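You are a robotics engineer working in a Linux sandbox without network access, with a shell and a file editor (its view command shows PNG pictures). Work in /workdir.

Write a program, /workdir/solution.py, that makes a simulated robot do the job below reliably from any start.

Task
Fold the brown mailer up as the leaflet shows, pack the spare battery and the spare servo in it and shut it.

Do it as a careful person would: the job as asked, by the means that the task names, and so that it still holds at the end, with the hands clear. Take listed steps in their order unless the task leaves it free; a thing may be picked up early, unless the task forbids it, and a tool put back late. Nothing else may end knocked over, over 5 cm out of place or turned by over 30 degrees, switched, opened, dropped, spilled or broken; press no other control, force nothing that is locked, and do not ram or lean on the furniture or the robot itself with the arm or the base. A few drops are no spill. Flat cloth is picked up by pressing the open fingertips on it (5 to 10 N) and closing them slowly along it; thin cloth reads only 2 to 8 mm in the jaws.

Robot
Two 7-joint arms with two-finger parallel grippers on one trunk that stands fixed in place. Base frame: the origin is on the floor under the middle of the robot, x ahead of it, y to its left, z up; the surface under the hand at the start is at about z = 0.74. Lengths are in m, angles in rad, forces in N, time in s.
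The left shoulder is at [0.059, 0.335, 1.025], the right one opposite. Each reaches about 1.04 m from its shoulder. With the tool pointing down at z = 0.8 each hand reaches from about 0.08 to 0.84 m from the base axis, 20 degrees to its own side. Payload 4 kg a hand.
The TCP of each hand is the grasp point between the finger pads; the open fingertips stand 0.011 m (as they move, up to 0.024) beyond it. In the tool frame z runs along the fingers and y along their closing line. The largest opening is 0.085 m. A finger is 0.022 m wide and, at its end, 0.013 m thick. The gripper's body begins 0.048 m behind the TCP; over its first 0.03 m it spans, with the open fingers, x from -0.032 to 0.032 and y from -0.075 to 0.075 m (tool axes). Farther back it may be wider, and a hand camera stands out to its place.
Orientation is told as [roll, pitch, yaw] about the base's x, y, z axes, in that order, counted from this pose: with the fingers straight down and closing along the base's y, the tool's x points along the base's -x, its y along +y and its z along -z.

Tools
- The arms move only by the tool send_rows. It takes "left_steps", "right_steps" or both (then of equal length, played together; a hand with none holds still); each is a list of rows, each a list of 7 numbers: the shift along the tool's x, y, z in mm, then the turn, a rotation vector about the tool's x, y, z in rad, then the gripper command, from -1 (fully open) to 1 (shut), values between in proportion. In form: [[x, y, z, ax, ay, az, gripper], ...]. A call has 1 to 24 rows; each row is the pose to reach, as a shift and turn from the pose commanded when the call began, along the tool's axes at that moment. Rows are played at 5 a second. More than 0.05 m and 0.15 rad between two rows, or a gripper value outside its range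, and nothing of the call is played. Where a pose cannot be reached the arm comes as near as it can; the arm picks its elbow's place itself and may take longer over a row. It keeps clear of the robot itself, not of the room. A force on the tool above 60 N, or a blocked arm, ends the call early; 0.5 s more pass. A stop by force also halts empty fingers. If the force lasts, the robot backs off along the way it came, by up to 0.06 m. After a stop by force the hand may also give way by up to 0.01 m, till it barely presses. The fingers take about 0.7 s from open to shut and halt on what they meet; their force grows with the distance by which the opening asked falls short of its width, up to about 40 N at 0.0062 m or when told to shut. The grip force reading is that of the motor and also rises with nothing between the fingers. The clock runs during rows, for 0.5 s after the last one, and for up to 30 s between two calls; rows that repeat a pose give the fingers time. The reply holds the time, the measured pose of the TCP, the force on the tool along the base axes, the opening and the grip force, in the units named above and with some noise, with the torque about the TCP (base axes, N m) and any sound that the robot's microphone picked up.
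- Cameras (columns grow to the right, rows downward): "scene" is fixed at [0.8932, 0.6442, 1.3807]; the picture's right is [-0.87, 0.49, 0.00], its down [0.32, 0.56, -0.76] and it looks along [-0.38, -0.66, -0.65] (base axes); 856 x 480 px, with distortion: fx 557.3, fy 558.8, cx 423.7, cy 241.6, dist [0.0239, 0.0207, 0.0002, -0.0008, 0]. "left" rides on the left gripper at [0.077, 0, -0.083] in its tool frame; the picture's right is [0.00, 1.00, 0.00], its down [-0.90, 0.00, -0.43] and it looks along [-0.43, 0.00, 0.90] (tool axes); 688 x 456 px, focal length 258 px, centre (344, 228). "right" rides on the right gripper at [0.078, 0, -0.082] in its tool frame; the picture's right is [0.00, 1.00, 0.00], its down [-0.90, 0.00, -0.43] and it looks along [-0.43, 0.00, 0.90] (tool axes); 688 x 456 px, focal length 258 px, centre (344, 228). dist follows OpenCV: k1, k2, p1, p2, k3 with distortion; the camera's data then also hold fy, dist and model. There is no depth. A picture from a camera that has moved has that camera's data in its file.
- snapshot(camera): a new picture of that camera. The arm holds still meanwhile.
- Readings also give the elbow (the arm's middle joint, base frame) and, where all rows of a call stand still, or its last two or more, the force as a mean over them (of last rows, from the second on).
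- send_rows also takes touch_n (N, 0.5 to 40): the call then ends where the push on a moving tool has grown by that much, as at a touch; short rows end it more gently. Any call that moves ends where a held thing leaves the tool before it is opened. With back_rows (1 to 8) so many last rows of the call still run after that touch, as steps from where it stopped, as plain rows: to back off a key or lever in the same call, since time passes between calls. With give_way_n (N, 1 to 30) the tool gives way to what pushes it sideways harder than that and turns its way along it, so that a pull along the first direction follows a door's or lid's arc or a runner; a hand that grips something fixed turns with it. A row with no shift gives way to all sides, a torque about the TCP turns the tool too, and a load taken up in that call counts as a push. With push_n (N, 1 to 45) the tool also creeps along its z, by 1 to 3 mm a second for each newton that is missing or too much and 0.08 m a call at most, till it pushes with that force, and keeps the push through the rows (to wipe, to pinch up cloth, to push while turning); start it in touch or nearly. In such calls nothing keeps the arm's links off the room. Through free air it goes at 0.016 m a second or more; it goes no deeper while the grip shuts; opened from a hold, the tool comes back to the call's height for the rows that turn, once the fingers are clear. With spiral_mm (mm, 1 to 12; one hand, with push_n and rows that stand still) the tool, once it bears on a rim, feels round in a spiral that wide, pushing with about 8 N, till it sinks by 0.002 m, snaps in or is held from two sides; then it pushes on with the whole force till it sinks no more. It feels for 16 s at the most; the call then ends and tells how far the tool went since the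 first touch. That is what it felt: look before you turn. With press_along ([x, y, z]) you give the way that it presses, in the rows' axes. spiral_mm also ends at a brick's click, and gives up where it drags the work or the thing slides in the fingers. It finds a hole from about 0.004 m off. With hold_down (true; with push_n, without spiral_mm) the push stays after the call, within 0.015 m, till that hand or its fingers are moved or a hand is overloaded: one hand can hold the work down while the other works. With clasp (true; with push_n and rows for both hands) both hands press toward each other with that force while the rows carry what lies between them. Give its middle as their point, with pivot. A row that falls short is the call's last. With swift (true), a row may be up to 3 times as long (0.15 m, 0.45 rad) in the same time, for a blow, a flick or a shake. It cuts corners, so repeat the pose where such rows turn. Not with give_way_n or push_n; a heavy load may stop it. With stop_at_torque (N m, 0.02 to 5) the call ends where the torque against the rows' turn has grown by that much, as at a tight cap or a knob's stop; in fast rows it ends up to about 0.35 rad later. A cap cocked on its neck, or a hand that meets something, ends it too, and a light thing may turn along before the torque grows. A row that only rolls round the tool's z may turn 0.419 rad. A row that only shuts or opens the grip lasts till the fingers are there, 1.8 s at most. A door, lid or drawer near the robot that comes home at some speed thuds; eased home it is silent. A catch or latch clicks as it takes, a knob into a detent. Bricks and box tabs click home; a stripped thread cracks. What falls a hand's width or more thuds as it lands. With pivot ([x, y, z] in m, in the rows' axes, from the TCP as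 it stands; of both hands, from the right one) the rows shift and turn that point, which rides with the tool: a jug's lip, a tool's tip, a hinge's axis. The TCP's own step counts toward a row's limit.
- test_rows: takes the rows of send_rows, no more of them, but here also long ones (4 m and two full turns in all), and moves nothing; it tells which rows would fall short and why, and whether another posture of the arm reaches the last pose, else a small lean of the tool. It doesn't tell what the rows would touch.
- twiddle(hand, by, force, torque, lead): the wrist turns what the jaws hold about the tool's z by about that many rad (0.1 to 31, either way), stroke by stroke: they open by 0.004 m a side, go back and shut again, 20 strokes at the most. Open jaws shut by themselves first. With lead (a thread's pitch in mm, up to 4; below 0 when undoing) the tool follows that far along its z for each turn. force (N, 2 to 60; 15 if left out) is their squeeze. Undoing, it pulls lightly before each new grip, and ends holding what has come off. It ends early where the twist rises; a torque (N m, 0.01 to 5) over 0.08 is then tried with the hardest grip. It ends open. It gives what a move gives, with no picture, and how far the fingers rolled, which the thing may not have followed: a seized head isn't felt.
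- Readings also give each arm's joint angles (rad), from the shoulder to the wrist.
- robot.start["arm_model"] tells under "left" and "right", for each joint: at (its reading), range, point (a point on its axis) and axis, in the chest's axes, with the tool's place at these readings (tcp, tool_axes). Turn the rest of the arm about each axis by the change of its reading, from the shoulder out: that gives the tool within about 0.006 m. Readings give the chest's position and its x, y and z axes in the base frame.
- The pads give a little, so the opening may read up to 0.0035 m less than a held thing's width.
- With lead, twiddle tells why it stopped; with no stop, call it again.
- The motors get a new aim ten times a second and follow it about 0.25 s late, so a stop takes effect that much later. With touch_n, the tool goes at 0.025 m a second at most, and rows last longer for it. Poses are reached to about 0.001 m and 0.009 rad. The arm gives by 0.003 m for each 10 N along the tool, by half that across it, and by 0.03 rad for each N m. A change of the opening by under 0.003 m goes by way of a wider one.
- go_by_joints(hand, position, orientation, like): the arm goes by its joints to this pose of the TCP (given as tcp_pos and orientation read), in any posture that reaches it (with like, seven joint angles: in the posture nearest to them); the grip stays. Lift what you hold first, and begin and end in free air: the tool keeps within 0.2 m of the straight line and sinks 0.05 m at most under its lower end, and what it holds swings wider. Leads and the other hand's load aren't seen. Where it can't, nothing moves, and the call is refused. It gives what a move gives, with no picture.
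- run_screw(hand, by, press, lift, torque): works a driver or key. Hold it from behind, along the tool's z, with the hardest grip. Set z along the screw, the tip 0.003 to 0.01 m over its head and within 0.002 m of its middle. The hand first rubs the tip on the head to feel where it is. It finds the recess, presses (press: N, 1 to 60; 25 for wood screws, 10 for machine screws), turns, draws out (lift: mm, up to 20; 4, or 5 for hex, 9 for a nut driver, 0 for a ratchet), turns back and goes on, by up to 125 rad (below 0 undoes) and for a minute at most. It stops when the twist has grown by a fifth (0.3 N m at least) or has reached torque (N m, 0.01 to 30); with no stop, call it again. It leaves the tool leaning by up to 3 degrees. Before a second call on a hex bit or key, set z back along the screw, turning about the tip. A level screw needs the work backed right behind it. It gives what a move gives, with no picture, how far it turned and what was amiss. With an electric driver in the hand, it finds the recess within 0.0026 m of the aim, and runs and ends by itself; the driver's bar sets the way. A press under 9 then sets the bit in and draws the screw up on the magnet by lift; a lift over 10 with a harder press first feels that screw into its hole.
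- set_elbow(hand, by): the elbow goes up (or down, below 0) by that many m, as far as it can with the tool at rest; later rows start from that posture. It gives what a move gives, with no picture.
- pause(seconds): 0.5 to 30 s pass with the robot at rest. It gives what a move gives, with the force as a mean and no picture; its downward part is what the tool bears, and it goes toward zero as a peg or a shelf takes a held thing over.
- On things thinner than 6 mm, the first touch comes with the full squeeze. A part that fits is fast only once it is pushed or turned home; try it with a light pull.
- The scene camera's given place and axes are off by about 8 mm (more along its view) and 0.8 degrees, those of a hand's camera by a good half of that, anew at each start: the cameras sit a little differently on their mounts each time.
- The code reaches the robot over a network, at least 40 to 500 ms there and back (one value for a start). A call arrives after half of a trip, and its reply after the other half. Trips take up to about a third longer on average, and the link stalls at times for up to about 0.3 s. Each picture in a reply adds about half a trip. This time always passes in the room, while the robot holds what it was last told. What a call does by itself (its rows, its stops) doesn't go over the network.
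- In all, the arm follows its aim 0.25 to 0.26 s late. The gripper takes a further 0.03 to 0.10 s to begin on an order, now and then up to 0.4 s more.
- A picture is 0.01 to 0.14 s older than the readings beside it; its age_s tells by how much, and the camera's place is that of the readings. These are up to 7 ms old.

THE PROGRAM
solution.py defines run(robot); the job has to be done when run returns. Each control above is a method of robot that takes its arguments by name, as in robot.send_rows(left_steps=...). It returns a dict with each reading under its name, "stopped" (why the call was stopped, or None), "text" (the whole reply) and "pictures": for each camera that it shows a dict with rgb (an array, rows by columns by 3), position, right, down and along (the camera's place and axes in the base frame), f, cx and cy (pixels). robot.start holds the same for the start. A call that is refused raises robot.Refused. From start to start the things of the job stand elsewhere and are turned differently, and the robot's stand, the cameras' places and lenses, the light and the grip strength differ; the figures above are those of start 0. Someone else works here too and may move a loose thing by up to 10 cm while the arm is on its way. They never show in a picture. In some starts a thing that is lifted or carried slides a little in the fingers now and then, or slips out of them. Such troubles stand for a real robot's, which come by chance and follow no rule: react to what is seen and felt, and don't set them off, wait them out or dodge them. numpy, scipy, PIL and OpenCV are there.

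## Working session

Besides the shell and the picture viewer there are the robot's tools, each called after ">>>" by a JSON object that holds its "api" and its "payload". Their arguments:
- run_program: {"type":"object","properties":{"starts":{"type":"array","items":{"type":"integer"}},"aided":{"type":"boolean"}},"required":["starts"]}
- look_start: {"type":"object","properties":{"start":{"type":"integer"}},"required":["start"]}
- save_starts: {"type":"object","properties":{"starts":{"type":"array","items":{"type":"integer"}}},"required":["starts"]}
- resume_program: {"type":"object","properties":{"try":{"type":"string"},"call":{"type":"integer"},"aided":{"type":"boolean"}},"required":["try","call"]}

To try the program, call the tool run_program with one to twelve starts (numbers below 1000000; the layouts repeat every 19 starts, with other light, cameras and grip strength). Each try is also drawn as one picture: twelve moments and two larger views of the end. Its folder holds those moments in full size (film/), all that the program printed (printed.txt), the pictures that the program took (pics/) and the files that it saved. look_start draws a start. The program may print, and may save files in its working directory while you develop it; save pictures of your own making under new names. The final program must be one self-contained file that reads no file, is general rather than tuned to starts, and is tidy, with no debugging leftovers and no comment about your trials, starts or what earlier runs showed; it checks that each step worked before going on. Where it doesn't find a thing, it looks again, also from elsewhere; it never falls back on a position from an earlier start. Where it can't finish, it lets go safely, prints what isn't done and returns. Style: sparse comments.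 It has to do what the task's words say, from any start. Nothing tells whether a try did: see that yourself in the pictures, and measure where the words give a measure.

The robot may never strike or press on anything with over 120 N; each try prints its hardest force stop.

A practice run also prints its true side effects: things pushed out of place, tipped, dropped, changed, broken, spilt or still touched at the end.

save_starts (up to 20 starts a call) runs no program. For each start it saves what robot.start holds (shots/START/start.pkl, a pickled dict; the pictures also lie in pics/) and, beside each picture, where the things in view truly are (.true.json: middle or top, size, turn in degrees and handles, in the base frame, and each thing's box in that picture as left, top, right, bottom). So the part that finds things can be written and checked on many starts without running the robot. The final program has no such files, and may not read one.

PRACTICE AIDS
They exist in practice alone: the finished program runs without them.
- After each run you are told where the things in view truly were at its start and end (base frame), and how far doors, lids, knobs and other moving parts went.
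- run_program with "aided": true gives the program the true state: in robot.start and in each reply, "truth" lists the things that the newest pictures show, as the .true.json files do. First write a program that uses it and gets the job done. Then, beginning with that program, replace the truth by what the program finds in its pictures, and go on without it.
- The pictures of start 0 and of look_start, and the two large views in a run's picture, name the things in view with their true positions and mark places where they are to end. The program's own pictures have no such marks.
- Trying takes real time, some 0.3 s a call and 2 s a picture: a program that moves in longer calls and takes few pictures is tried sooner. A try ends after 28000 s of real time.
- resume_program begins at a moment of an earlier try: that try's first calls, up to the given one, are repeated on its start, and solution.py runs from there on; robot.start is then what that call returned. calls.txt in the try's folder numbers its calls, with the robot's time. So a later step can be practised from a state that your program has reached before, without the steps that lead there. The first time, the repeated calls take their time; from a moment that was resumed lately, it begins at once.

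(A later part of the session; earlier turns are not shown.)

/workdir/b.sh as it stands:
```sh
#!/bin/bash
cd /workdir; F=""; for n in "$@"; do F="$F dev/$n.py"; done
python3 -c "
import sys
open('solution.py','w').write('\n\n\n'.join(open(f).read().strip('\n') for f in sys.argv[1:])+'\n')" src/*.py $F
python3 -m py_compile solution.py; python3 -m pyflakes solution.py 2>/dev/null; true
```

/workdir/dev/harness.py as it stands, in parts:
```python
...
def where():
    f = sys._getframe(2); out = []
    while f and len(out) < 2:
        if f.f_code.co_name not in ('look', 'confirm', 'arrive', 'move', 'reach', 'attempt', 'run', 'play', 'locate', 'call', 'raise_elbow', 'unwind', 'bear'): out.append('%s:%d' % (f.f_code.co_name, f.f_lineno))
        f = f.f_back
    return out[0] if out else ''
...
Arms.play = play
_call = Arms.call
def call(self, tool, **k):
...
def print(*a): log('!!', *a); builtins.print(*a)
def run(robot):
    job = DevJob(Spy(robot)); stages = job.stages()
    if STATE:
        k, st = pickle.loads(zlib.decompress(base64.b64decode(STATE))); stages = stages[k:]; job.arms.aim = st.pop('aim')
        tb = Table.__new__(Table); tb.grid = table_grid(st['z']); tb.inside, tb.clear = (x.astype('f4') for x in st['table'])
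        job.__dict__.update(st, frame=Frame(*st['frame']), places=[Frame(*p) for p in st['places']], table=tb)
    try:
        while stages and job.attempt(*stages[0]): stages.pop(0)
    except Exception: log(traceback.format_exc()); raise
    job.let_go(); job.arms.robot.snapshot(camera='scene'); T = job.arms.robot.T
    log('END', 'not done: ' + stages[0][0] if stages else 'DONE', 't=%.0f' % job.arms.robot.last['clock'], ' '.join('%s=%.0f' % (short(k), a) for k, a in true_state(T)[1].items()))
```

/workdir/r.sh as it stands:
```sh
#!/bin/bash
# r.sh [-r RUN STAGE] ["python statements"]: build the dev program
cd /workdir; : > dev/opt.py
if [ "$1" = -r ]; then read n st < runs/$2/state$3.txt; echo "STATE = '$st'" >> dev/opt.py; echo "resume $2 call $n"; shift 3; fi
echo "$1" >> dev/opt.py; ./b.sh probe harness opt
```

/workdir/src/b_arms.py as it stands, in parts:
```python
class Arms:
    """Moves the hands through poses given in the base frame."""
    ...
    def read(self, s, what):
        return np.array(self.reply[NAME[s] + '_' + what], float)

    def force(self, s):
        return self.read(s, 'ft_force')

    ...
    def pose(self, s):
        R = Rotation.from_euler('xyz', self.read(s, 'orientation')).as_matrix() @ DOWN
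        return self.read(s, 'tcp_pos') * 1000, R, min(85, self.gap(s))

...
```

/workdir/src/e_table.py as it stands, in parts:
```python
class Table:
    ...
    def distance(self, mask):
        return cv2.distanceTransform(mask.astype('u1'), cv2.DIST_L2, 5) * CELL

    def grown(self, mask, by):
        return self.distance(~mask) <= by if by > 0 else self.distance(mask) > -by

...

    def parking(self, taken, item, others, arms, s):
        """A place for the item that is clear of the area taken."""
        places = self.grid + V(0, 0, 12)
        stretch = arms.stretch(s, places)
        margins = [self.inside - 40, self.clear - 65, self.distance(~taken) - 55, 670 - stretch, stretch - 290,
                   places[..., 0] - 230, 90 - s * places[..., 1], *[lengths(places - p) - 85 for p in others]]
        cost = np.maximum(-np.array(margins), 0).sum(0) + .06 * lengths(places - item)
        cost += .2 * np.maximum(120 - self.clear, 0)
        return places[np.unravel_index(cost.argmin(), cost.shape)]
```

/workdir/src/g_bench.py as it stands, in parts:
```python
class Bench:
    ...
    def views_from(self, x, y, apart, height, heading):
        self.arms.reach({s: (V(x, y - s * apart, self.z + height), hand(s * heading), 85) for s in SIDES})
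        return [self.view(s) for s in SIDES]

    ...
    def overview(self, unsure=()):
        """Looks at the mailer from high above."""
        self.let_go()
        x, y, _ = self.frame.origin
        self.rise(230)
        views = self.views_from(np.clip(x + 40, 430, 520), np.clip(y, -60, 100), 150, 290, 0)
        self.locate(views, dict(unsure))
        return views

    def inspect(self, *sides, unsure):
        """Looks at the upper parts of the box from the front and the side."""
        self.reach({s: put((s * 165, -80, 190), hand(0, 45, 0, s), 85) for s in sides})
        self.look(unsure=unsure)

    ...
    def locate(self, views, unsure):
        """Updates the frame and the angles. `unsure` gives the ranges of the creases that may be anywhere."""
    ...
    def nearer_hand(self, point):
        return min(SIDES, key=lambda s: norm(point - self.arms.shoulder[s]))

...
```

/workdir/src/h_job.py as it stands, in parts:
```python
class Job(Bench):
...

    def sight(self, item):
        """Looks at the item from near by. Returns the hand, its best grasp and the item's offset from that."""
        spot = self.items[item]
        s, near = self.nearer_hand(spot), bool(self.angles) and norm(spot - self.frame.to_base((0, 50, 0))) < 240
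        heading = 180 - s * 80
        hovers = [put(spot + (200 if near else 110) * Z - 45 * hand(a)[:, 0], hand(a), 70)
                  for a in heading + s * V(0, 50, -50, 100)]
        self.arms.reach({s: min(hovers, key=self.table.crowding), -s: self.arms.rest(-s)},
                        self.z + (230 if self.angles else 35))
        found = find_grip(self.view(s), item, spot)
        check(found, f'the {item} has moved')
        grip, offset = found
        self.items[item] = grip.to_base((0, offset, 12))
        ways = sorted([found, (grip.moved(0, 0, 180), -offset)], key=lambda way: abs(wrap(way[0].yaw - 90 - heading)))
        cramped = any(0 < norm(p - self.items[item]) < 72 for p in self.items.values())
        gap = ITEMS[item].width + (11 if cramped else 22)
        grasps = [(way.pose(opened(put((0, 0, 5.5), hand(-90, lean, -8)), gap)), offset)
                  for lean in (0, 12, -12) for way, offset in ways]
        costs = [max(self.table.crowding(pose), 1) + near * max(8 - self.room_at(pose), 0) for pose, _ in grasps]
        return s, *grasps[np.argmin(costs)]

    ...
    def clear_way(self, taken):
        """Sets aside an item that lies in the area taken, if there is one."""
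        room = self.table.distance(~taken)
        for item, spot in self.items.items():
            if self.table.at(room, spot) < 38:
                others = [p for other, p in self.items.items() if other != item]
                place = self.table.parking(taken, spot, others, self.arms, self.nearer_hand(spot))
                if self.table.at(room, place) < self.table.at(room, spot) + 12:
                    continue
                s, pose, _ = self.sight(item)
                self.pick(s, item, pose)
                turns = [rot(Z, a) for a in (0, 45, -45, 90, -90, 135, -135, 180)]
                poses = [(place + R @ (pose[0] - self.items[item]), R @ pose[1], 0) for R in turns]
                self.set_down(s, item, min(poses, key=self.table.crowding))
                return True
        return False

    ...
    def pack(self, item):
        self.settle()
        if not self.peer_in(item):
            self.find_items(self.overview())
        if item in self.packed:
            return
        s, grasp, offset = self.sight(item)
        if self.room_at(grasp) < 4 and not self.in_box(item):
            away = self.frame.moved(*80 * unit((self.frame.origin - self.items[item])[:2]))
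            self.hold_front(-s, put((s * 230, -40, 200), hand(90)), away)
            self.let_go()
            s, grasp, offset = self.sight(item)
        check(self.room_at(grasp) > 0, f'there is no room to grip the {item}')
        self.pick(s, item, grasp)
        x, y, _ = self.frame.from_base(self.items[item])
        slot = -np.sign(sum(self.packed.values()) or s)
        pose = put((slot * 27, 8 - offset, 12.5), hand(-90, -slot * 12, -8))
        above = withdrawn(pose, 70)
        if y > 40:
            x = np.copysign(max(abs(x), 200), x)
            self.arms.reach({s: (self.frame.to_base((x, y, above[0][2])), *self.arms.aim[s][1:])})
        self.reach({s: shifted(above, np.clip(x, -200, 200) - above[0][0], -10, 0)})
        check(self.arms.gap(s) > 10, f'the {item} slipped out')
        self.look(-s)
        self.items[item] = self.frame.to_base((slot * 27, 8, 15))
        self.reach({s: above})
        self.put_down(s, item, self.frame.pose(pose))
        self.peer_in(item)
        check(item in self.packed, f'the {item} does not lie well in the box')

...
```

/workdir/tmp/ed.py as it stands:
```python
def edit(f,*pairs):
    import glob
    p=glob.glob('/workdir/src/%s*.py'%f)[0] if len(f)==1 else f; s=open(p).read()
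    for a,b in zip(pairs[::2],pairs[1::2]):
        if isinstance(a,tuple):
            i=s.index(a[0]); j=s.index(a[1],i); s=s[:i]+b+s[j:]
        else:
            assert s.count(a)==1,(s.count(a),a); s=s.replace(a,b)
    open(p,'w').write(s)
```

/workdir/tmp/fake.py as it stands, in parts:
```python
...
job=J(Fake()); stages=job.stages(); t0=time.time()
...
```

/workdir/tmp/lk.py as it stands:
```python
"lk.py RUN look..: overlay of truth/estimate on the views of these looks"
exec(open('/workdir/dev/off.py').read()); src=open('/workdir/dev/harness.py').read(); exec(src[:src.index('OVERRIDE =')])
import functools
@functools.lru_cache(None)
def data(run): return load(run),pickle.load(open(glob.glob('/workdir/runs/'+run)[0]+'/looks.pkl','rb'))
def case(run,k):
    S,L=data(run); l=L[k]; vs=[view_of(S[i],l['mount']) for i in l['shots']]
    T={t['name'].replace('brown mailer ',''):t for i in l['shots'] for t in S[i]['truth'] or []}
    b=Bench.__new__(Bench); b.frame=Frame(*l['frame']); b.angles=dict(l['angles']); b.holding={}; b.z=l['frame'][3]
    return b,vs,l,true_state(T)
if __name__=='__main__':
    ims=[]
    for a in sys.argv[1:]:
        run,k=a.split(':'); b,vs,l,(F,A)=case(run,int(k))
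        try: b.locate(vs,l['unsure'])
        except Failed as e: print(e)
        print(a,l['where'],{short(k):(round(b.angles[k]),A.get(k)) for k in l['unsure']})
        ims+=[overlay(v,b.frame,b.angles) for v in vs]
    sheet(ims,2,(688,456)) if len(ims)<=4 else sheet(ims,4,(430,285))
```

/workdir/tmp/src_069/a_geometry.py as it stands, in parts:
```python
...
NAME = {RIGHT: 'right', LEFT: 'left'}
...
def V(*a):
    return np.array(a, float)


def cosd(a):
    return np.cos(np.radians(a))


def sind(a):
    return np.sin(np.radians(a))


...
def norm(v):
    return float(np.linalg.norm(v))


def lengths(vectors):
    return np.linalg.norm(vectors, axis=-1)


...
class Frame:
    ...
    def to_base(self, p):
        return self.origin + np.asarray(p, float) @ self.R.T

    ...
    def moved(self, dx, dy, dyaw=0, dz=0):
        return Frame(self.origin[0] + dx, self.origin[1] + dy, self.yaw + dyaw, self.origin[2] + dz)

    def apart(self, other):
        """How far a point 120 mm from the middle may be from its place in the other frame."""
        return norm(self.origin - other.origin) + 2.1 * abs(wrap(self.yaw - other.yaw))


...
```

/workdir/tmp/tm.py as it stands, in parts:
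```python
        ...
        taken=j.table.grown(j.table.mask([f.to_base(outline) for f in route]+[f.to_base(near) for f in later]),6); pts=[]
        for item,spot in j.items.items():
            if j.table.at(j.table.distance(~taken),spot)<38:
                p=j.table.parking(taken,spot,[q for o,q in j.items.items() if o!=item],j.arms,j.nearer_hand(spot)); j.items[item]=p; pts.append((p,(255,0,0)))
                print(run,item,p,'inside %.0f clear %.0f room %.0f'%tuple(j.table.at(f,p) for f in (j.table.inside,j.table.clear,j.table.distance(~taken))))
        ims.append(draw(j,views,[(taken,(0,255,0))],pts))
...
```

View /workdir/tmp/a.png

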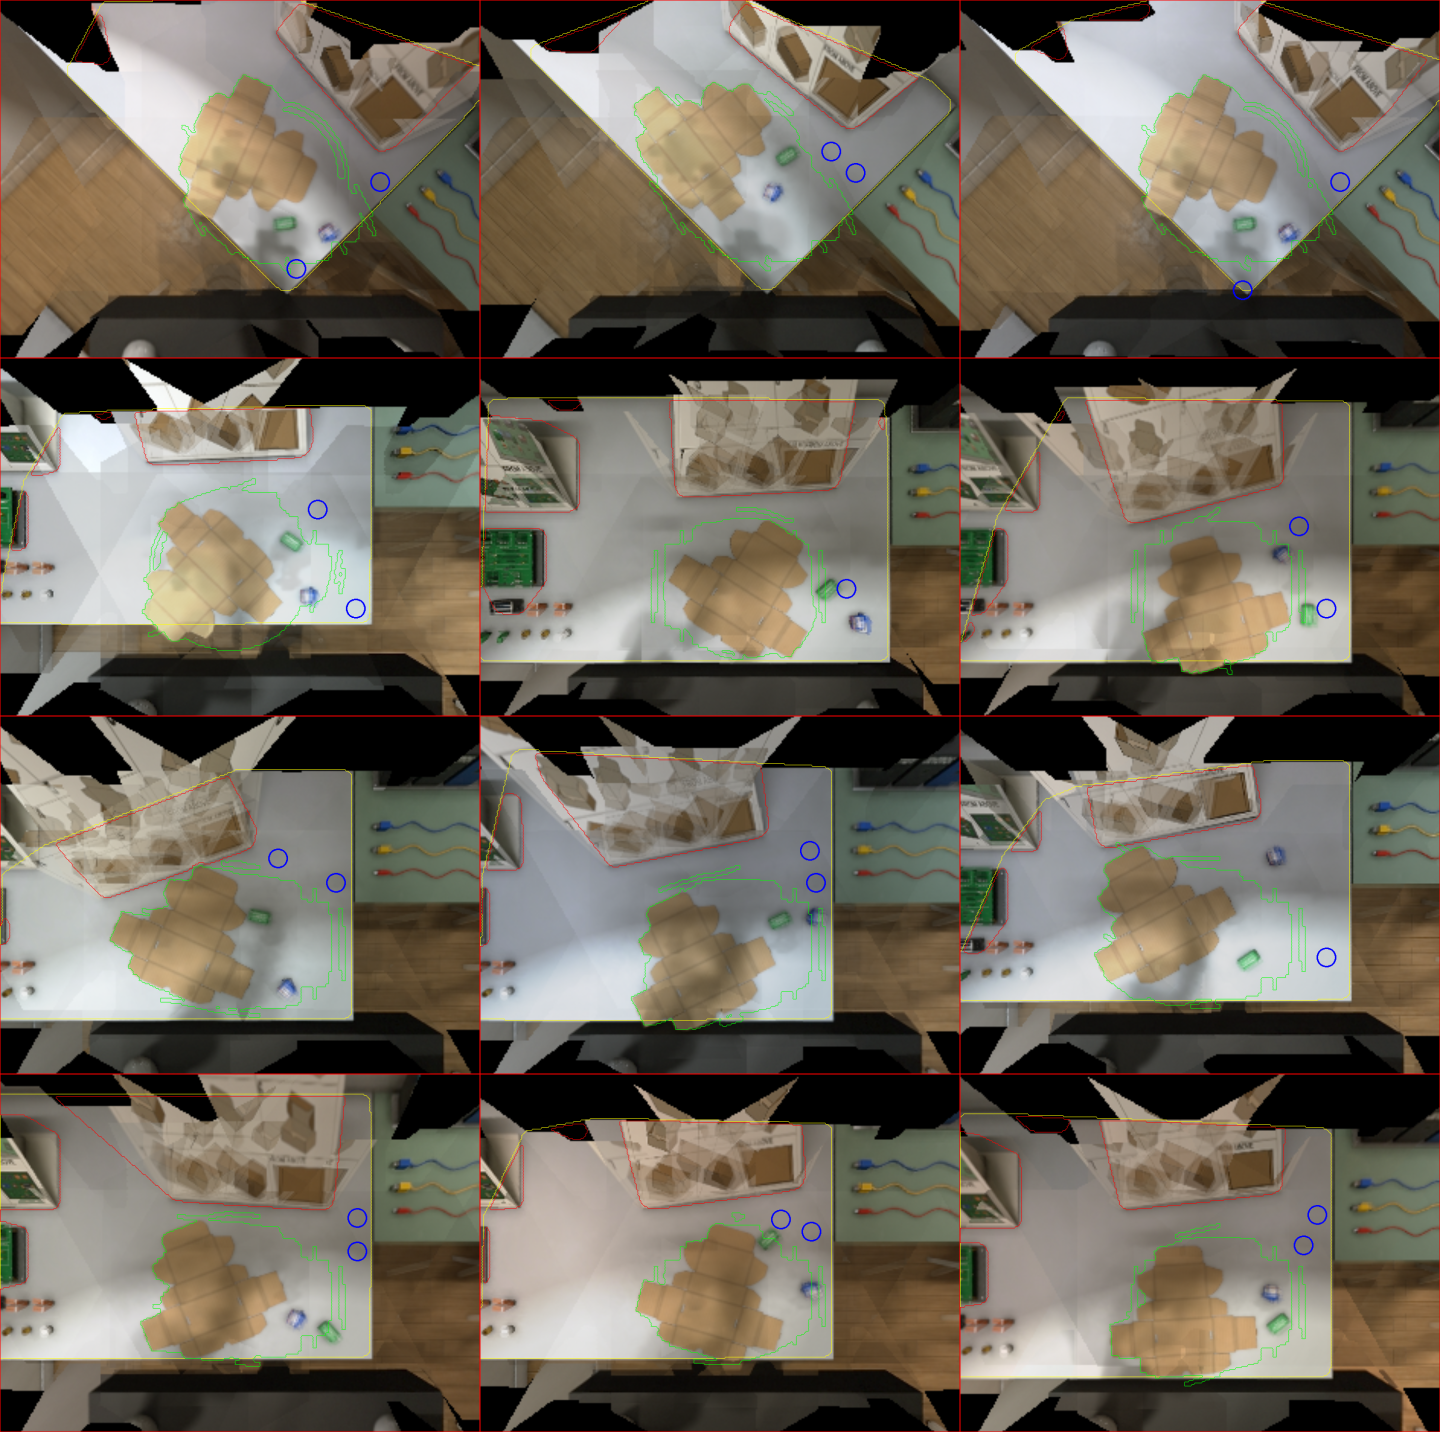

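```bash
cd /workdir/tmp && cat > e.py <<'E'
from ed import edit
edit('e',
("        things = (~free","        self.clear = self"),
"""        things = ~free & (self.inside >= 12)
        bulky, things = self.grown(self.grown(things, -16), 16).astype('u1'), things.astype('u1')
        for outline in cv2.findContours(bulky, cv2.RETR_EXTERNAL, cv2.CHAIN_APPROX_SIMPLE)[0]:
            cv2.fillConvexPoly(things, cv2.convexHull(outline), 1)
""",
("        margins = [self.inside - 40","        cost += .2"),
"""        margins = [3 * (self.inside - 42), self.clear - 65, 1.5 * (self.distance(~taken) - 55), 670 - stretch,
                   stretch - 290, places[..., 0] - 230, 90 - s * places[..., 1],
                   *[lengths(places - p) - 90 for p in others]]
        cost = (np.minimum(margins, 0) ** 2).sum(0) / 15 + .08 * lengths(places - item)
""")
E
python3 e.py && cd .. && ./b.sh && python3 tmp/tm.py 069_start85 069_start76 067_start66 069_start81 069_start77 069_start78 069_start79 069_start80 069_start82 069_start83 069_start84 069_start86
```

```text
069_start85 battery [ 524.  -296.   751.8] inside 45 clear 80 room 54
069_start85 servo [ 708.  -488.   751.8] inside 39 clear 53 room 301
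069_start76 battery [ 544.  -284.   751.9] inside 67 clear 120 room 54
069_start76 servo [ 608.  -224.   751.9] inside 154 clear 66 room 56
067_start66 servo [ 524.  -296.   751.9] inside 45 clear 80 room 54
067_start66 battery [ 712.  -492.   751.9] inside 39 clear 52 room 306
069_start81 battery [ 600. -136.  752.] inside 144 clear 149 room 56
069_start81 servo [ 340. -236.  752.] inside 40 clear 428 room 54
069_start77 battery [ 396. -264.  752.] inside 112 clear 265 room 56
069_start78 battery [ 336. -264.  752.] inside 64 clear 349 room 56
069_start78 servo [ 552. -196.  752.] inside 132 clear 125 room 54
069_start79 battery [624.  -36.  752.1] inside 192 clear 79 room 53
069_start79 servo [ 560.  -184.   752.1] inside 44 clear 237 room 55
069_start80 battery [ 560.  -184.   751.9] inside 44 clear 188 room 55
069_start80 servo [ 648.  -168.   751.9] inside 60 clear 123 room 111
069_start82 battery [ 364.  -264.   751.8] inside 64 clear 403 room 56
069_start83 battery [ 536. -232.  752.] inside 48 clear 130 room 54
069_start83 servo [ 624. -236.  752.] inside 44 clear 73 room 131
069_start84 battery [ 584. -172.  752.] inside 56 clear 121 room 56
069_start84 servo [616. -88. 752.] inside 140 clear 72 room 54
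069_start86 battery [ 544. -212.  752.] inside 68 clear 164 room 54
069_start86 servo [ 596. -140.  752.] inside 140 clear 93 room 54
```

View /workdir/tmp/a.png

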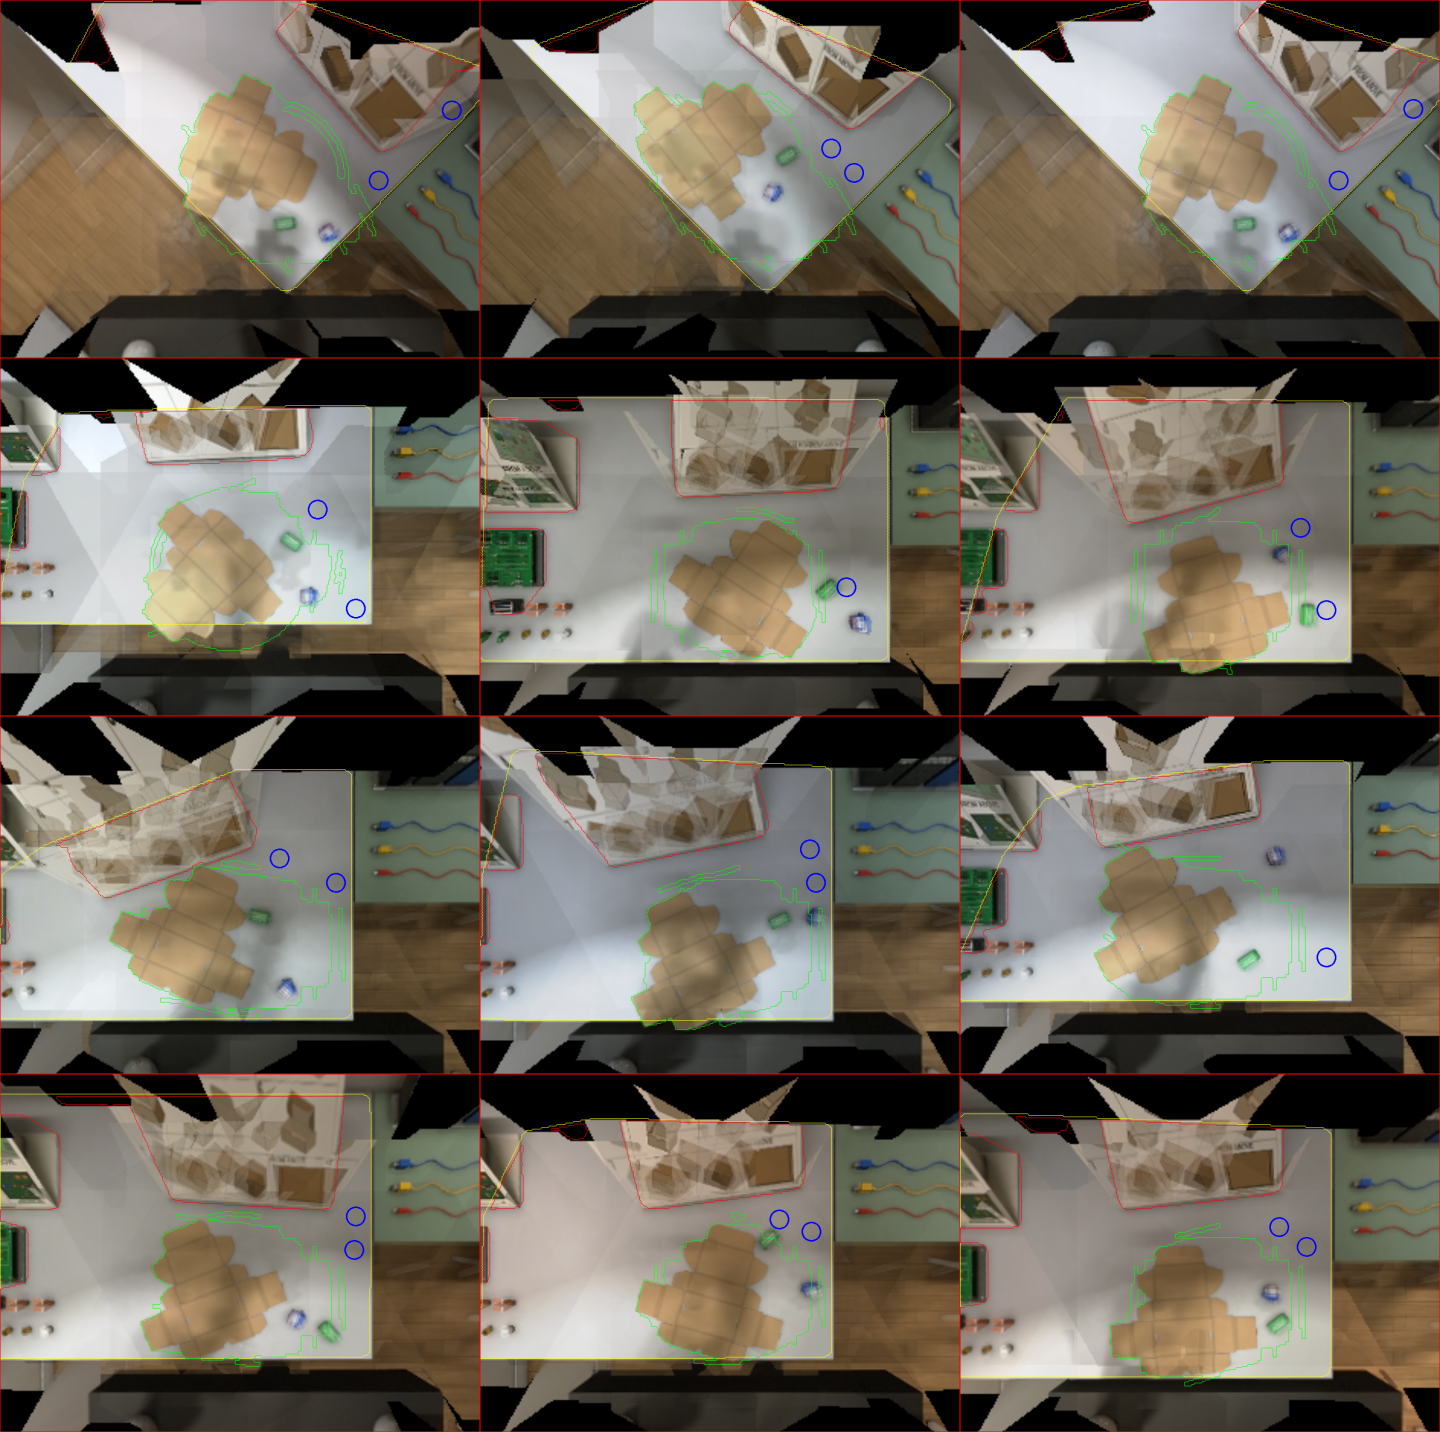

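```bash
cd /workdir/tmp && cat > e.py <<'E'
from ed import edit
edit('e',
("    def parking(","        places = self.grid"),
'''    def parking(self, taken, item, others, arms):
        """A hand, and a place where it can put the item clear of the area taken."""
''',
("        stretch = arms.stretch(s, places)","        return places["),
"""        margins = [3 * (self.inside - 42), 1.5 * (self.clear - 65), 1.5 * (self.distance(~taken) - 55),
                   places[..., 0] - 230, *[lengths(places - p) - 90 for p in others]]
        costs = []
        for s in SIDES:
            stretch = arms.stretch(s, places)
            misses = np.minimum(margins + [670 - stretch, stretch - 290, 90 - s * places[..., 1]], 0)
            costs.append((misses ** 2).sum(0) / 15 + .08 * lengths(places - item) + .2 * (120 - self.clear).clip(0)
                         + 1e4 * (s * item[1] > 90))
        k, *cell = np.unravel_index(np.argmin(costs), np.shape(costs))
""",
"        return places[np.unravel_index(cost.argmin(), cost.shape)]","        return SIDES[k], places[tuple(cell)]")
edit('h',
("    def sight(","        heading = 180"),
'''    def sight(self, s, item):
        """Looks at the item from near by. Returns the best grasp and the item's offset from that."""
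        spot = self.items[item]
        near = bool(self.angles) and norm(spot - self.frame.to_base((0, 50, 0))) < 240
''',
"        return s, *grasps[np.argmin(costs)]","        return grasps[np.argmin(costs)]",
"        for item, spot in self.items.items():\n            if self.table","        for item, spot in sorted(self.items.items(), key=lambda entry: -abs(entry[1][1])):\n            if self.table",
"place = self.table.parking(taken, spot, others, self.arms, self.nearer_hand(spot))","s, place = self.table.parking(taken, spot, others, self.arms)",
"s, pose, _ = self.sight(item)","pose, _ = self.sight(s, item)",
"""        s, grasp, offset = self.sight(item)
        if self.room_at""","""        s = self.nearer_hand(self.items[item])
        grasp, offset = self.sight(s, item)
        if self.room_at""",
"            s, grasp, offset = self.sight(item)","            grasp, offset = self.sight(s, item)")
edit('/workdir/tmp/tm.py',"for item,spot in j.items.items():","for item,spot in sorted(j.items.items(),key=lambda e:-abs(e[1][1])):","p=j.table.parking(taken,spot,[q for o,q in j.items.items() if o!=item],j.arms,j.nearer_hand(spot))","s,p=j.table.parking(taken,spot,[q for o,q in j.items.items() if o!=item],j.arms)","print(run,item,p,","print(run,item,NAME[s],p,")
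E
python3 e.py && cd .. && ./b.sh && python3 tmp/tm.py 069_start85 069_start76 067_start66 069_start81 069_start77 069_start78 069_start79 069_start80 069_start82 069_start83 069_start84 069_start86 069_start87 067_start69 067_start70 067_start73 067_start75; python3 tmp/fake.py 069_start85; python3 tmp/fake.py 069_start76 .02 3
```

```text
069_start85 servo right [ 524.  -296.   751.8] inside 45 clear 80 room 54
069_start85 battery left [608.  276.  751.8] inside 42 clear 269 room 55
069_start76 battery right [ 544.  -284.   751.9] inside 67 clear 120 room 54
069_start76 servo right [ 608.  -224.   751.9] inside 154 clear 66 room 56
067_start66 servo right [ 524.  -296.   751.9] inside 45 clear 80 room 54
067_start66 battery left [608.  276.  751.9] inside 42 clear 283 room 55
069_start81 servo right [ 340. -236.  752.] inside 40 clear 428 room 54
069_start81 battery right [ 600. -136.  752.] inside 144 clear 149 room 56
069_start77 battery right [ 396. -264.  752.] inside 112 clear 265 room 56
069_start78 battery right [ 336. -264.  752.] inside 64 clear 349 room 56
069_start78 servo right [ 552. -196.  752.] inside 132 clear 125 room 54
069_start79 servo right [ 560.  -184.   752.1] inside 44 clear 237 room 55
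069_start79 battery right [620.  -80.  752.1] inside 148 clear 121 room 57
069_start80 servo right [ 560.  -184.   751.9] inside 44 clear 188 room 55
069_start80 battery right [ 608.  -108.   751.9] inside 120 clear 102 room 54
069_start82 battery right [ 364.  -264.   751.8] inside 64 clear 403 room 56
069_start83 battery right [ 536. -232.  752.] inside 48 clear 130 room 54
069_start83 servo left [432. 336. 752.] inside 184 clear 256 room 55
069_start84 servo right [ 560. -184.  752.] inside 44 clear 148 room 55
069_start84 battery right [ 608. -108.  752.] inside 120 clear 83 room 54
069_start86 battery right [ 544. -212.  752.] inside 68 clear 164 room 54
069_start86 servo right [ 596. -140.  752.] inside 140 clear 93 room 54
069_start87 servo right [ 548.  -204.   751.9] inside 72 clear 194 room 56
069_start87 battery right [ 608.  -132.   751.9] inside 148 clear 120 room 55
067_start69 battery right [ 560. -184.  752.] inside 96 clear 232 room 55
067_start69 servo right [ 624. -120.  752.] inside 160 clear 156 room 55
067_start70 servo right [ 536.  -232.   751.8] inside 48 clear 264 room 54
067_start70 battery right [ 592.  -160.   751.8] inside 120 clear 175 room 55
067_start73 servo right [ 548.  -204.   751.7] inside 76 clear 187 room 56
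067_start73 battery right [ 608.  -136.   751.7] inside 144 clear 98 room 54
067_start75 battery right [ 412.  -264.   751.9] inside 116 clear 265 room 56
  pick servo [ 391.3 -159.3  769.3] heading 13 crowding 0.0
  parked servo [ 523.3 -292.7  769.3] crowding 0.2
  pick battery [408.7 -52.7 769.3] heading -167 crowding 0.0
  parked battery [608.7 272.7 769.3] crowding 0.0
  pick battery [610.7 270.1 769.3] heading -53 crowding 0.0
  pick servo [ 521.3 -290.1  769.3] heading 127 crowding 0.1
069_start85 left 0 rows 3888.5 cpu 21
  pick battery [ 588.9 -104.8  769.3] heading 75 crowding 0.0
  parked battery [ 544.9 -280.8  769.3] crowding 0.0
  pick servo [492.9 -64.8 769.3] heading 75 crowding 0.0
  parked servo [ 582.4 -357.1  769.3] crowding 0.2
packing the battery: a hand did not get to its place (force)
  pick battery [ 542.9 -278.1  769.3] heading 127 crowding 0.0
  pick servo [ 580.3 -354.4  769.3] heading 127 crowding 0.2
shutting the lid: a hand did not get to its place (force)
069_start76 left 0 rows 4009.5 cpu 20
```

```bash
cd /workdir && cat > tmp/ws.py <<'E'
exec(open('/workdir/tmp/lk.py').read().split("if __name__")[0])
rng=np.random.default_rng(0)
for a in sys.argv[1:]:
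    run,k=a.split(':'); res=[]
    for i in range(3):
        b,vs,l,(F,A)=case(run,int(k)); t=time.time()
        if i: d=rng.uniform(0,360); b.frame=F.moved(*rng.uniform(130,250)*V(cosd(d),sind(d)),rng.uniform(-90,90))
        try: b.locate(vs,l['unsure']); res.append('%.1f'%b.frame.apart(F))
        except Failed as e: res.append('lost')
        res[-1]+=' (%.0fs)'%(time.time()-t)
    print(a,l['where'],res)
E
(python3 tmp/ws.py 069_start76:{5,6,7} 069_start81:{3,22,23} > tmp/o1 & python3 tmp/ws.py 069_start78:{17,19,39,58} 069_start83:{17,4} > tmp/o2; wait); cat tmp/o1 tmp/o2
```

```text
069_start76:5 slide:1232 ['0.7 (20s)', '0.6 (19s)', '0.6 (18s)']
069_start76:6 overview:1000 ['0.8 (18s)', '0.8 (23s)', '0.8 (19s)']
069_start76:7 overview:1000 ['0.9 (18s)', '0.9 (1s)', '0.9 (17s)']
069_start81:3 overview:1000 ['1.3 (1s)', '1.3 (19s)', '1.3 (1s)']
069_start81:22 overview:1000 ['2.6 (0s)', '2.6 (11s)', '2.6 (12s)']
069_start81:23 overview:1000 ['2.4 (1s)', '2.4 (17s)', '2.4 (18s)']
069_start78:17 overview:1000 ['0.4 (2s)', '0.4 (19s)', 'lost (17s)']
069_start78:19 slide:1232 ['1.0 (0s)', '1.0 (18s)', '1.0 (19s)']
069_start78:39 overview:1000 ['0.8 (1s)', '0.8 (1s)', '0.8 (9s)']
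069_start78:58 overview:1000 ['1.7 (0s)', '1.7 (21s)', '1.7 (17s)']
069_start83:17 overview:1000 ['1.4 (1s)', '1.4 (18s)', '1.4 (18s)']
069_start83:4 slide:1225 ['1.7 (0s)', '1.7 (19s)', '1.7 (19s)']
```

```bash
cd /workdir/tmp && cat > e.py <<'E'
from ed import edit
edit('g',
"""        self.locate(views, dict(unsure))
        return views
""","""        try:
            self.locate(views, dict(unsure))
        except Failed:
            views = self.views_from(430, 30, 150, 350, 180)
            self.locate(views, dict(unsure))
        return views
""")
edit('/workdir/dev/harness.py',
"_call = Arms.call","""RES = []; _refine = Arms.refine
def refine(self, s):
    e = self.pose(s)[0] - self.aim[s][0]
    if self.aim_error[s][1][0, 0] < 1.5:
        RES.append(e)
        if norm(e) > 4: log('     aim off', NAME[s], where(), e, self.force(s))
    _refine(self, s)
Arms.refine = refine
_call = Arms.call""",
"    log('END',","    log('  aim rms', np.sqrt(np.mean(np.square(RES), 0)).round(2).tolist(), len(RES))\n    log('END',",
"job.arms.aim = st.pop('aim')","job.arms.aim = st.pop('aim'); job.arms.aim_error = {s: (job.arms.aim[s][0], Arms.SCATTER) for s in SIDES}")
E
python3 e.py && cd .. && python3 tmp/fake.py 069_start83 | tail -3; ./r.sh "OVERRIDE=False"
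```

```text
  pick battery [ 531.2 -227.6  769.3] heading 127 crowding 0.0
  pick servo [436.8 331.6 769.3] heading -53 crowding 0.0
069_start83 left 0 rows 3453.5 cpu 18
```

>>> {"api": "run_program", "payload": {"starts": [95,104,102,100,123,88,89,90,91,92,93,94], "aided": true}}

```text
start 95: the program ran to its end; ended at 107 s after 57 calls; force stops 0; side effects: none; picture: runs/072_start95/film.png
truly, at the start (base frame, m): brown mailer middle [0.591, 0.15, 0.741], turned -142.0 degrees; spare battery middle [0.586, -0.105, 0.748], turned 123.0 degrees; brown mailer inside top [0.593, 0.146, 0.743], turned -142.0 degrees; spare servo middle [0.492, -0.068, 0.749], turned 160.0 degrees; brown mailer front wall middle [0.547, 0.207, 0.741], turned to 0.0 degrees (shut 90.0, open 0.0); brown mailer right front ear middle [0.472, 0.148, 0.741], turned to -0.0 degrees (shut 90.0, open 0.0); brown mailer left front ear middle [0.623, 0.264, 0.741], turned to -0.0 degrees (shut 90.0, open 0.0); brown mailer right outer wall middle [0.508, 0.086, 0.741], turned to -0.0 degrees (shut 90.0, open 0.0); brown mailer right wall top middle [0.484, 0.067, 0.741], turned to -0.0 degrees (shut 90.0, open 0.0); brown mailer left outer wall middle [0.674, 0.214, 0.741], turned to -0.0 degrees (shut 90.0, open 0.0); brown mailer right inner wall middle [0.461, 0.05, 0.741], turned to -0.0 degrees (shut 90.0, open 0.0); brown mailer back wall middle [0.636, 0.092, 0.741], turned to -0.0 degrees (shut 90.0, open 0.0); brown mailer left wall top middle [0.698, 0.232, 0.741], turned to -0.0 degrees (shut 90.0, open 0.0); brown mailer right back ear middle [0.559, 0.035, 0.741], turned to 0.0 degrees (shut 90.0, open 0.0); brown mailer left inner wall middle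 [0.721, 0.25, 0.741], turned to -0.0 degrees (shut 90.0, open 0.0); brown mailer left back ear middle [0.71, 0.151, 0.741], turned to 0.0 degrees (shut 90.0, open 0.0)
truly, at the end (base frame, m): brown mailer middle [0.591, 0.15, 0.742], turned -142.0 degrees; spare battery middle [0.541, -0.288, 0.748], turned 123.0 degrees; brown mailer inside top [0.593, 0.146, 0.743], turned -142.0 degrees; spare servo middle [0.527, -0.153, 0.749], turned 164.0 degrees
truly, parts that move: brown mailer front wall turns from 90 (shut) to 0 (open) degrees: 0 at the start, 0 to 0 on the way, -0 at the end; brown mailer right front ear turns from 90 (shut) to 0 (open) degrees: -0 at the start, -0 to -0 on the way, -0 at the end; brown mailer left front ear turns from 90 (shut) to 0 (open) degrees: -0 at the start, -0 to -0 on the way, -0 at the end; brown mailer right outer wall turns from 90 (shut) to 0 (open) degrees: -0 at the start, -0 to -0 on the way, 0 at the end; brown mailer right wall top turns from 90 (shut) to 0 (open) degrees: -0 at the start, -0 to -0 on the way, -0 at the end; brown mailer left outer wall turns from 90 (shut) to 0 (open) degrees: -0 at the start, -0 to -0 on the way, 0 at the end; brown mailer right inner wall turns from 90 (shut) to 0 (open) degrees: -0 at the start, -0 to -0 on the way, -0 at the end; brown mailer back wall turns from 90 (shut) to 0 (open) degrees: -0 at the start, -0 to -0 on the way, 0 at the end
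raising the front wall: the servo slipped out
raising the front wall: max() iterable argument is empty
raising the front wall: max() iterable argument is empty
raising the front wall: max() iterable argument is empty
raising the front wall: max() iterable argument is empty
raising the front wall: max() iterable argument is empty

start 104: the program ran to its end; ended at 344 s after 148 calls; force stops 0; side effects: none; picture: runs/072_start104/film.png
truly, at the start (base frame, m): brown mailer middle [0.612, 0.101, 0.741], turned 156.0 degrees; spare battery middle [0.411, -0.047, 0.748], turned 98.0 degrees; brown mailer inside top [0.61, 0.097, 0.743], turned 156.0 degrees; spare servo middle [0.389, -0.161, 0.749], turned 123.0 degrees; brown mailer right front ear middle [0.555, 0.205, 0.741], turned to -0.0 degrees (shut 90.0, open 0.0); brown mailer right inner wall middle [0.463, 0.168, 0.741], turned to -0.0 degrees (shut 90.0, open 0.0); brown mailer right wall top middle [0.489, 0.156, 0.741], turned to -0.0 degrees (shut 90.0, open 0.0); brown mailer right outer wall middle [0.516, 0.144, 0.741], turned to -0.0 degrees (shut 90.0, open 0.0); brown mailer tuck flap middle [0.525, -0.093, 0.741], turned to -0.0 degrees (shut 90.0, open 0.0); brown mailer right back ear middle [0.496, 0.074, 0.741], turned to 0.0 degrees (shut 90.0, open 0.0); brown mailer front wall middle [0.642, 0.167, 0.741], turned to 0.0 degrees (shut 90.0, open 0.0); brown mailer right lid wing middle [0.474, 0.004, 0.741], turned to 0.0 degrees (shut 90.0, open 0.0); brown mailer lid middle [0.553, -0.031, 0.741], turned to -0.0 degrees (shut 90.0, open 0.0); brown mailer back wall middle [0.582, 0.034, 0.741], turned to -0.0 degrees (shut 90.0, open 0.0); brown mailer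 left lid wing middle [0.631, -0.067, 0.741], turned to 0.0 degrees (shut 90.0, open 0.0); red plug middle [0.446, -0.38, 0.746], turned -45.0 degrees
truly, at the end (base frame, m): brown mailer middle [0.401, -0.057, 0.742], turned -91.0 degrees; spare battery middle [0.604, 0.277, 0.748], turned 99.0 degrees; brown mailer inside top [0.405, -0.057, 0.743], turned -91.0 degrees; spare servo middle [0.548, -0.322, 0.749], turned -102.0 degrees; brown mailer tuck flap middle [0.483, -0.059, 0.903], turned to 5.8 degrees (shut 90.0, open 0.0); brown mailer left lid wing middle [0.471, 0.027, 0.837], turned to 0.5 degrees (shut 90.0, open 0.0); brown mailer right lid wing middle [0.468, -0.144, 0.837], turned to 0.1 degrees (shut 90.0, open 0.0); brown mailer lid middle [0.47, -0.058, 0.837], turned to 1.3 degrees (shut 90.0, open 0.0)
truly, parts that move: brown mailer right front ear turns from 90 (shut) to 0 (open) degrees: -0 at the start, -20.8 to -0 on the way, -8.2 at the end; brown mailer right inner wall turns from 90 (shut) to 0 (open) degrees: -0 at the start, -0 to -0 on the way, -0 at the end; brown mailer right wall top turns from 90 (shut) to 0 (open) degrees: -0 at the start, -0 to -0 on the way, -0 at the end; brown mailer right outer wall turns from 90 (shut) to 0 (open) degrees: -0 at the start, -0 to 0.1 on the way, 0.1 at the end; brown mailer tuck flap turns from 90 (shut) to 0 (open) degrees: -0 at the start, -33.4 to 100.1 on the way, 5.8 at the end; brown mailer right back ear turns from 90 (shut) to 0 (open) degrees: 0 at the start, 0 to 0.1 on the way, -0 at the end; brown mailer front wall turns from 90 (shut) to 0 (open) degrees: 0 at the start, 0 to 143.7 on the way, 84.8 at the end; brown mailer right lid wing turns from 90 (shut) to 0 (open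) degrees: 0 at the start, 0 to 0.1 on the way, 0.1 at the end
moving the mailer back: max() iterable argument is empty
moving the mailer back: max() iterable argument is empty
moving the mailer back: max() iterable argument is empty
moving the mailer back: max() iterable argument is empty
moving the mailer back: max() iterable argument is empty
moving the mailer back: max() iterable argument is empty

start 102: the program ran to its end; ended at 270 s after 134 calls; force stops 0; side effects: none; picture: runs/072_start102/film.png
truly, at the start (base frame, m): brown mailer middle [0.376, 0.136, 0.741], turned -69.0 degrees; spare battery middle [0.322, -0.161, 0.748], turned -138.0 degrees; brown mailer inside top [0.379, 0.137, 0.743], turned -69.0 degrees; spare servo middle [0.356, -0.077, 0.749], turned 158.0 degrees; brown mailer left lid wing middle [0.481, 0.267, 0.741], turned to 0.0 degrees (shut 90.0, open 0.0); brown mailer lid middle [0.511, 0.187, 0.741], turned to -0.0 degrees (shut 90.0, open 0.0); brown mailer tuck flap middle [0.574, 0.21, 0.741], turned to -0.0 degrees (shut 90.0, open 0.0); brown mailer left back ear middle [0.409, 0.25, 0.741], turned to 0.0 degrees (shut 90.0, open 0.0); brown mailer back wall middle [0.444, 0.161, 0.741], turned to -0.0 degrees (shut 90.0, open 0.0); brown mailer right lid wing middle [0.541, 0.106, 0.741], turned to 0.0 degrees (shut 90.0, open 0.0); brown mailer left outer wall middle [0.339, 0.234, 0.741], turned to -0.0 degrees (shut 90.0, open 0.0); brown mailer left wall top middle [0.328, 0.262, 0.741], turned to -0.0 degrees (shut 90.0, open 0.0); brown mailer right back ear middle [0.476, 0.072, 0.741], turned to 0.0 degrees (shut 90.0, open 0.0); brown mailer left inner wall middle [0.318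, 0.289, 0.741], turned to -0.0 degrees (shut 90.0, open 0.0); brown mailer left front ear middle [0.275, 0.199, 0.741], turned to -0.0 degrees (shut 90.0, open 0.0); brown mailer right outer wall middle [0.413, 0.037, 0.741], turned to -0.0 degrees (shut 90.0, open 0.0)
truly, at the end (base frame, m): brown mailer middle [0.352, 0.018, 0.742], turned -89.0 degrees; spare battery middle [0.536, -0.232, 0.748], turned -93.0 degrees; brown mailer inside top [0.356, 0.018, 0.743], turned -89.0 degrees; spare servo middle [0.432, 0.333, 0.749], turned 159.0 degrees; brown mailer tuck flap middle [0.434, 0.02, 0.903], turned to 5.8 degrees (shut 90.0, open 0.0); brown mailer right lid wing middle [0.423, -0.066, 0.837], turned to 0.6 degrees (shut 90.0, open 0.0); brown mailer left lid wing middle [0.419, 0.106, 0.837], turned to 0.1 degrees (shut 90.0, open 0.0); brown mailer lid middle [0.421, 0.02, 0.837], turned to 1.3 degrees (shut 90.0, open 0.0)
truly, parts that move: brown mailer left lid wing turns from 90 (shut) to 0 (open) degrees: 0 at the start, 0 to 0.1 on the way, 0.1 at the end; brown mailer lid turns from 90 (shut) to 0 (open) degrees: -0 at the start, -0 to 5.6 on the way, 1.3 at the end; brown mailer tuck flap turns from 90 (shut) to 0 (open) degrees: -0 at the start, -33.7 to 100.5 on the way, 5.8 at the end; brown mailer left back ear turns from 90 (shut) to 0 (open) degrees: 0 at the start, 0 to 0.2 on the way, 0.1 at the end; brown mailer back wall turns from 90 (shut) to 0 (open) degrees: -0 at the start, -0 to 133.9 on the way, 76.2 at the end; brown mailer right lid wing turns from 90 (shut) to 0 (open) degrees: 0 at the start, 0 to 0.6 on the way, 0.6 at the end; brown mailer left outer wall turns from 90 (shut) to 0 (open) degrees: -0 at the start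, -0 to 0.3 on the way, 0.3 at the end; brown mailer left wall top turns from 90 (shut) to 0 (open) degrees: -0 at the start, -0 to -0 on the way, -0 at the end
moving the mailer back: max() iterable argument is empty
moving the mailer back: max() iterable argument is empty
moving the mailer back: max() iterable argument is empty
moving the mailer back: max() iterable argument is empty
moving the mailer back: max() iterable argument is empty
moving the mailer back: max() iterable argument is empty

start 100: the program ran to its end; ended at 392 s after 161 calls; force stops 0; side effects: none; picture: runs/072_start100/film.png
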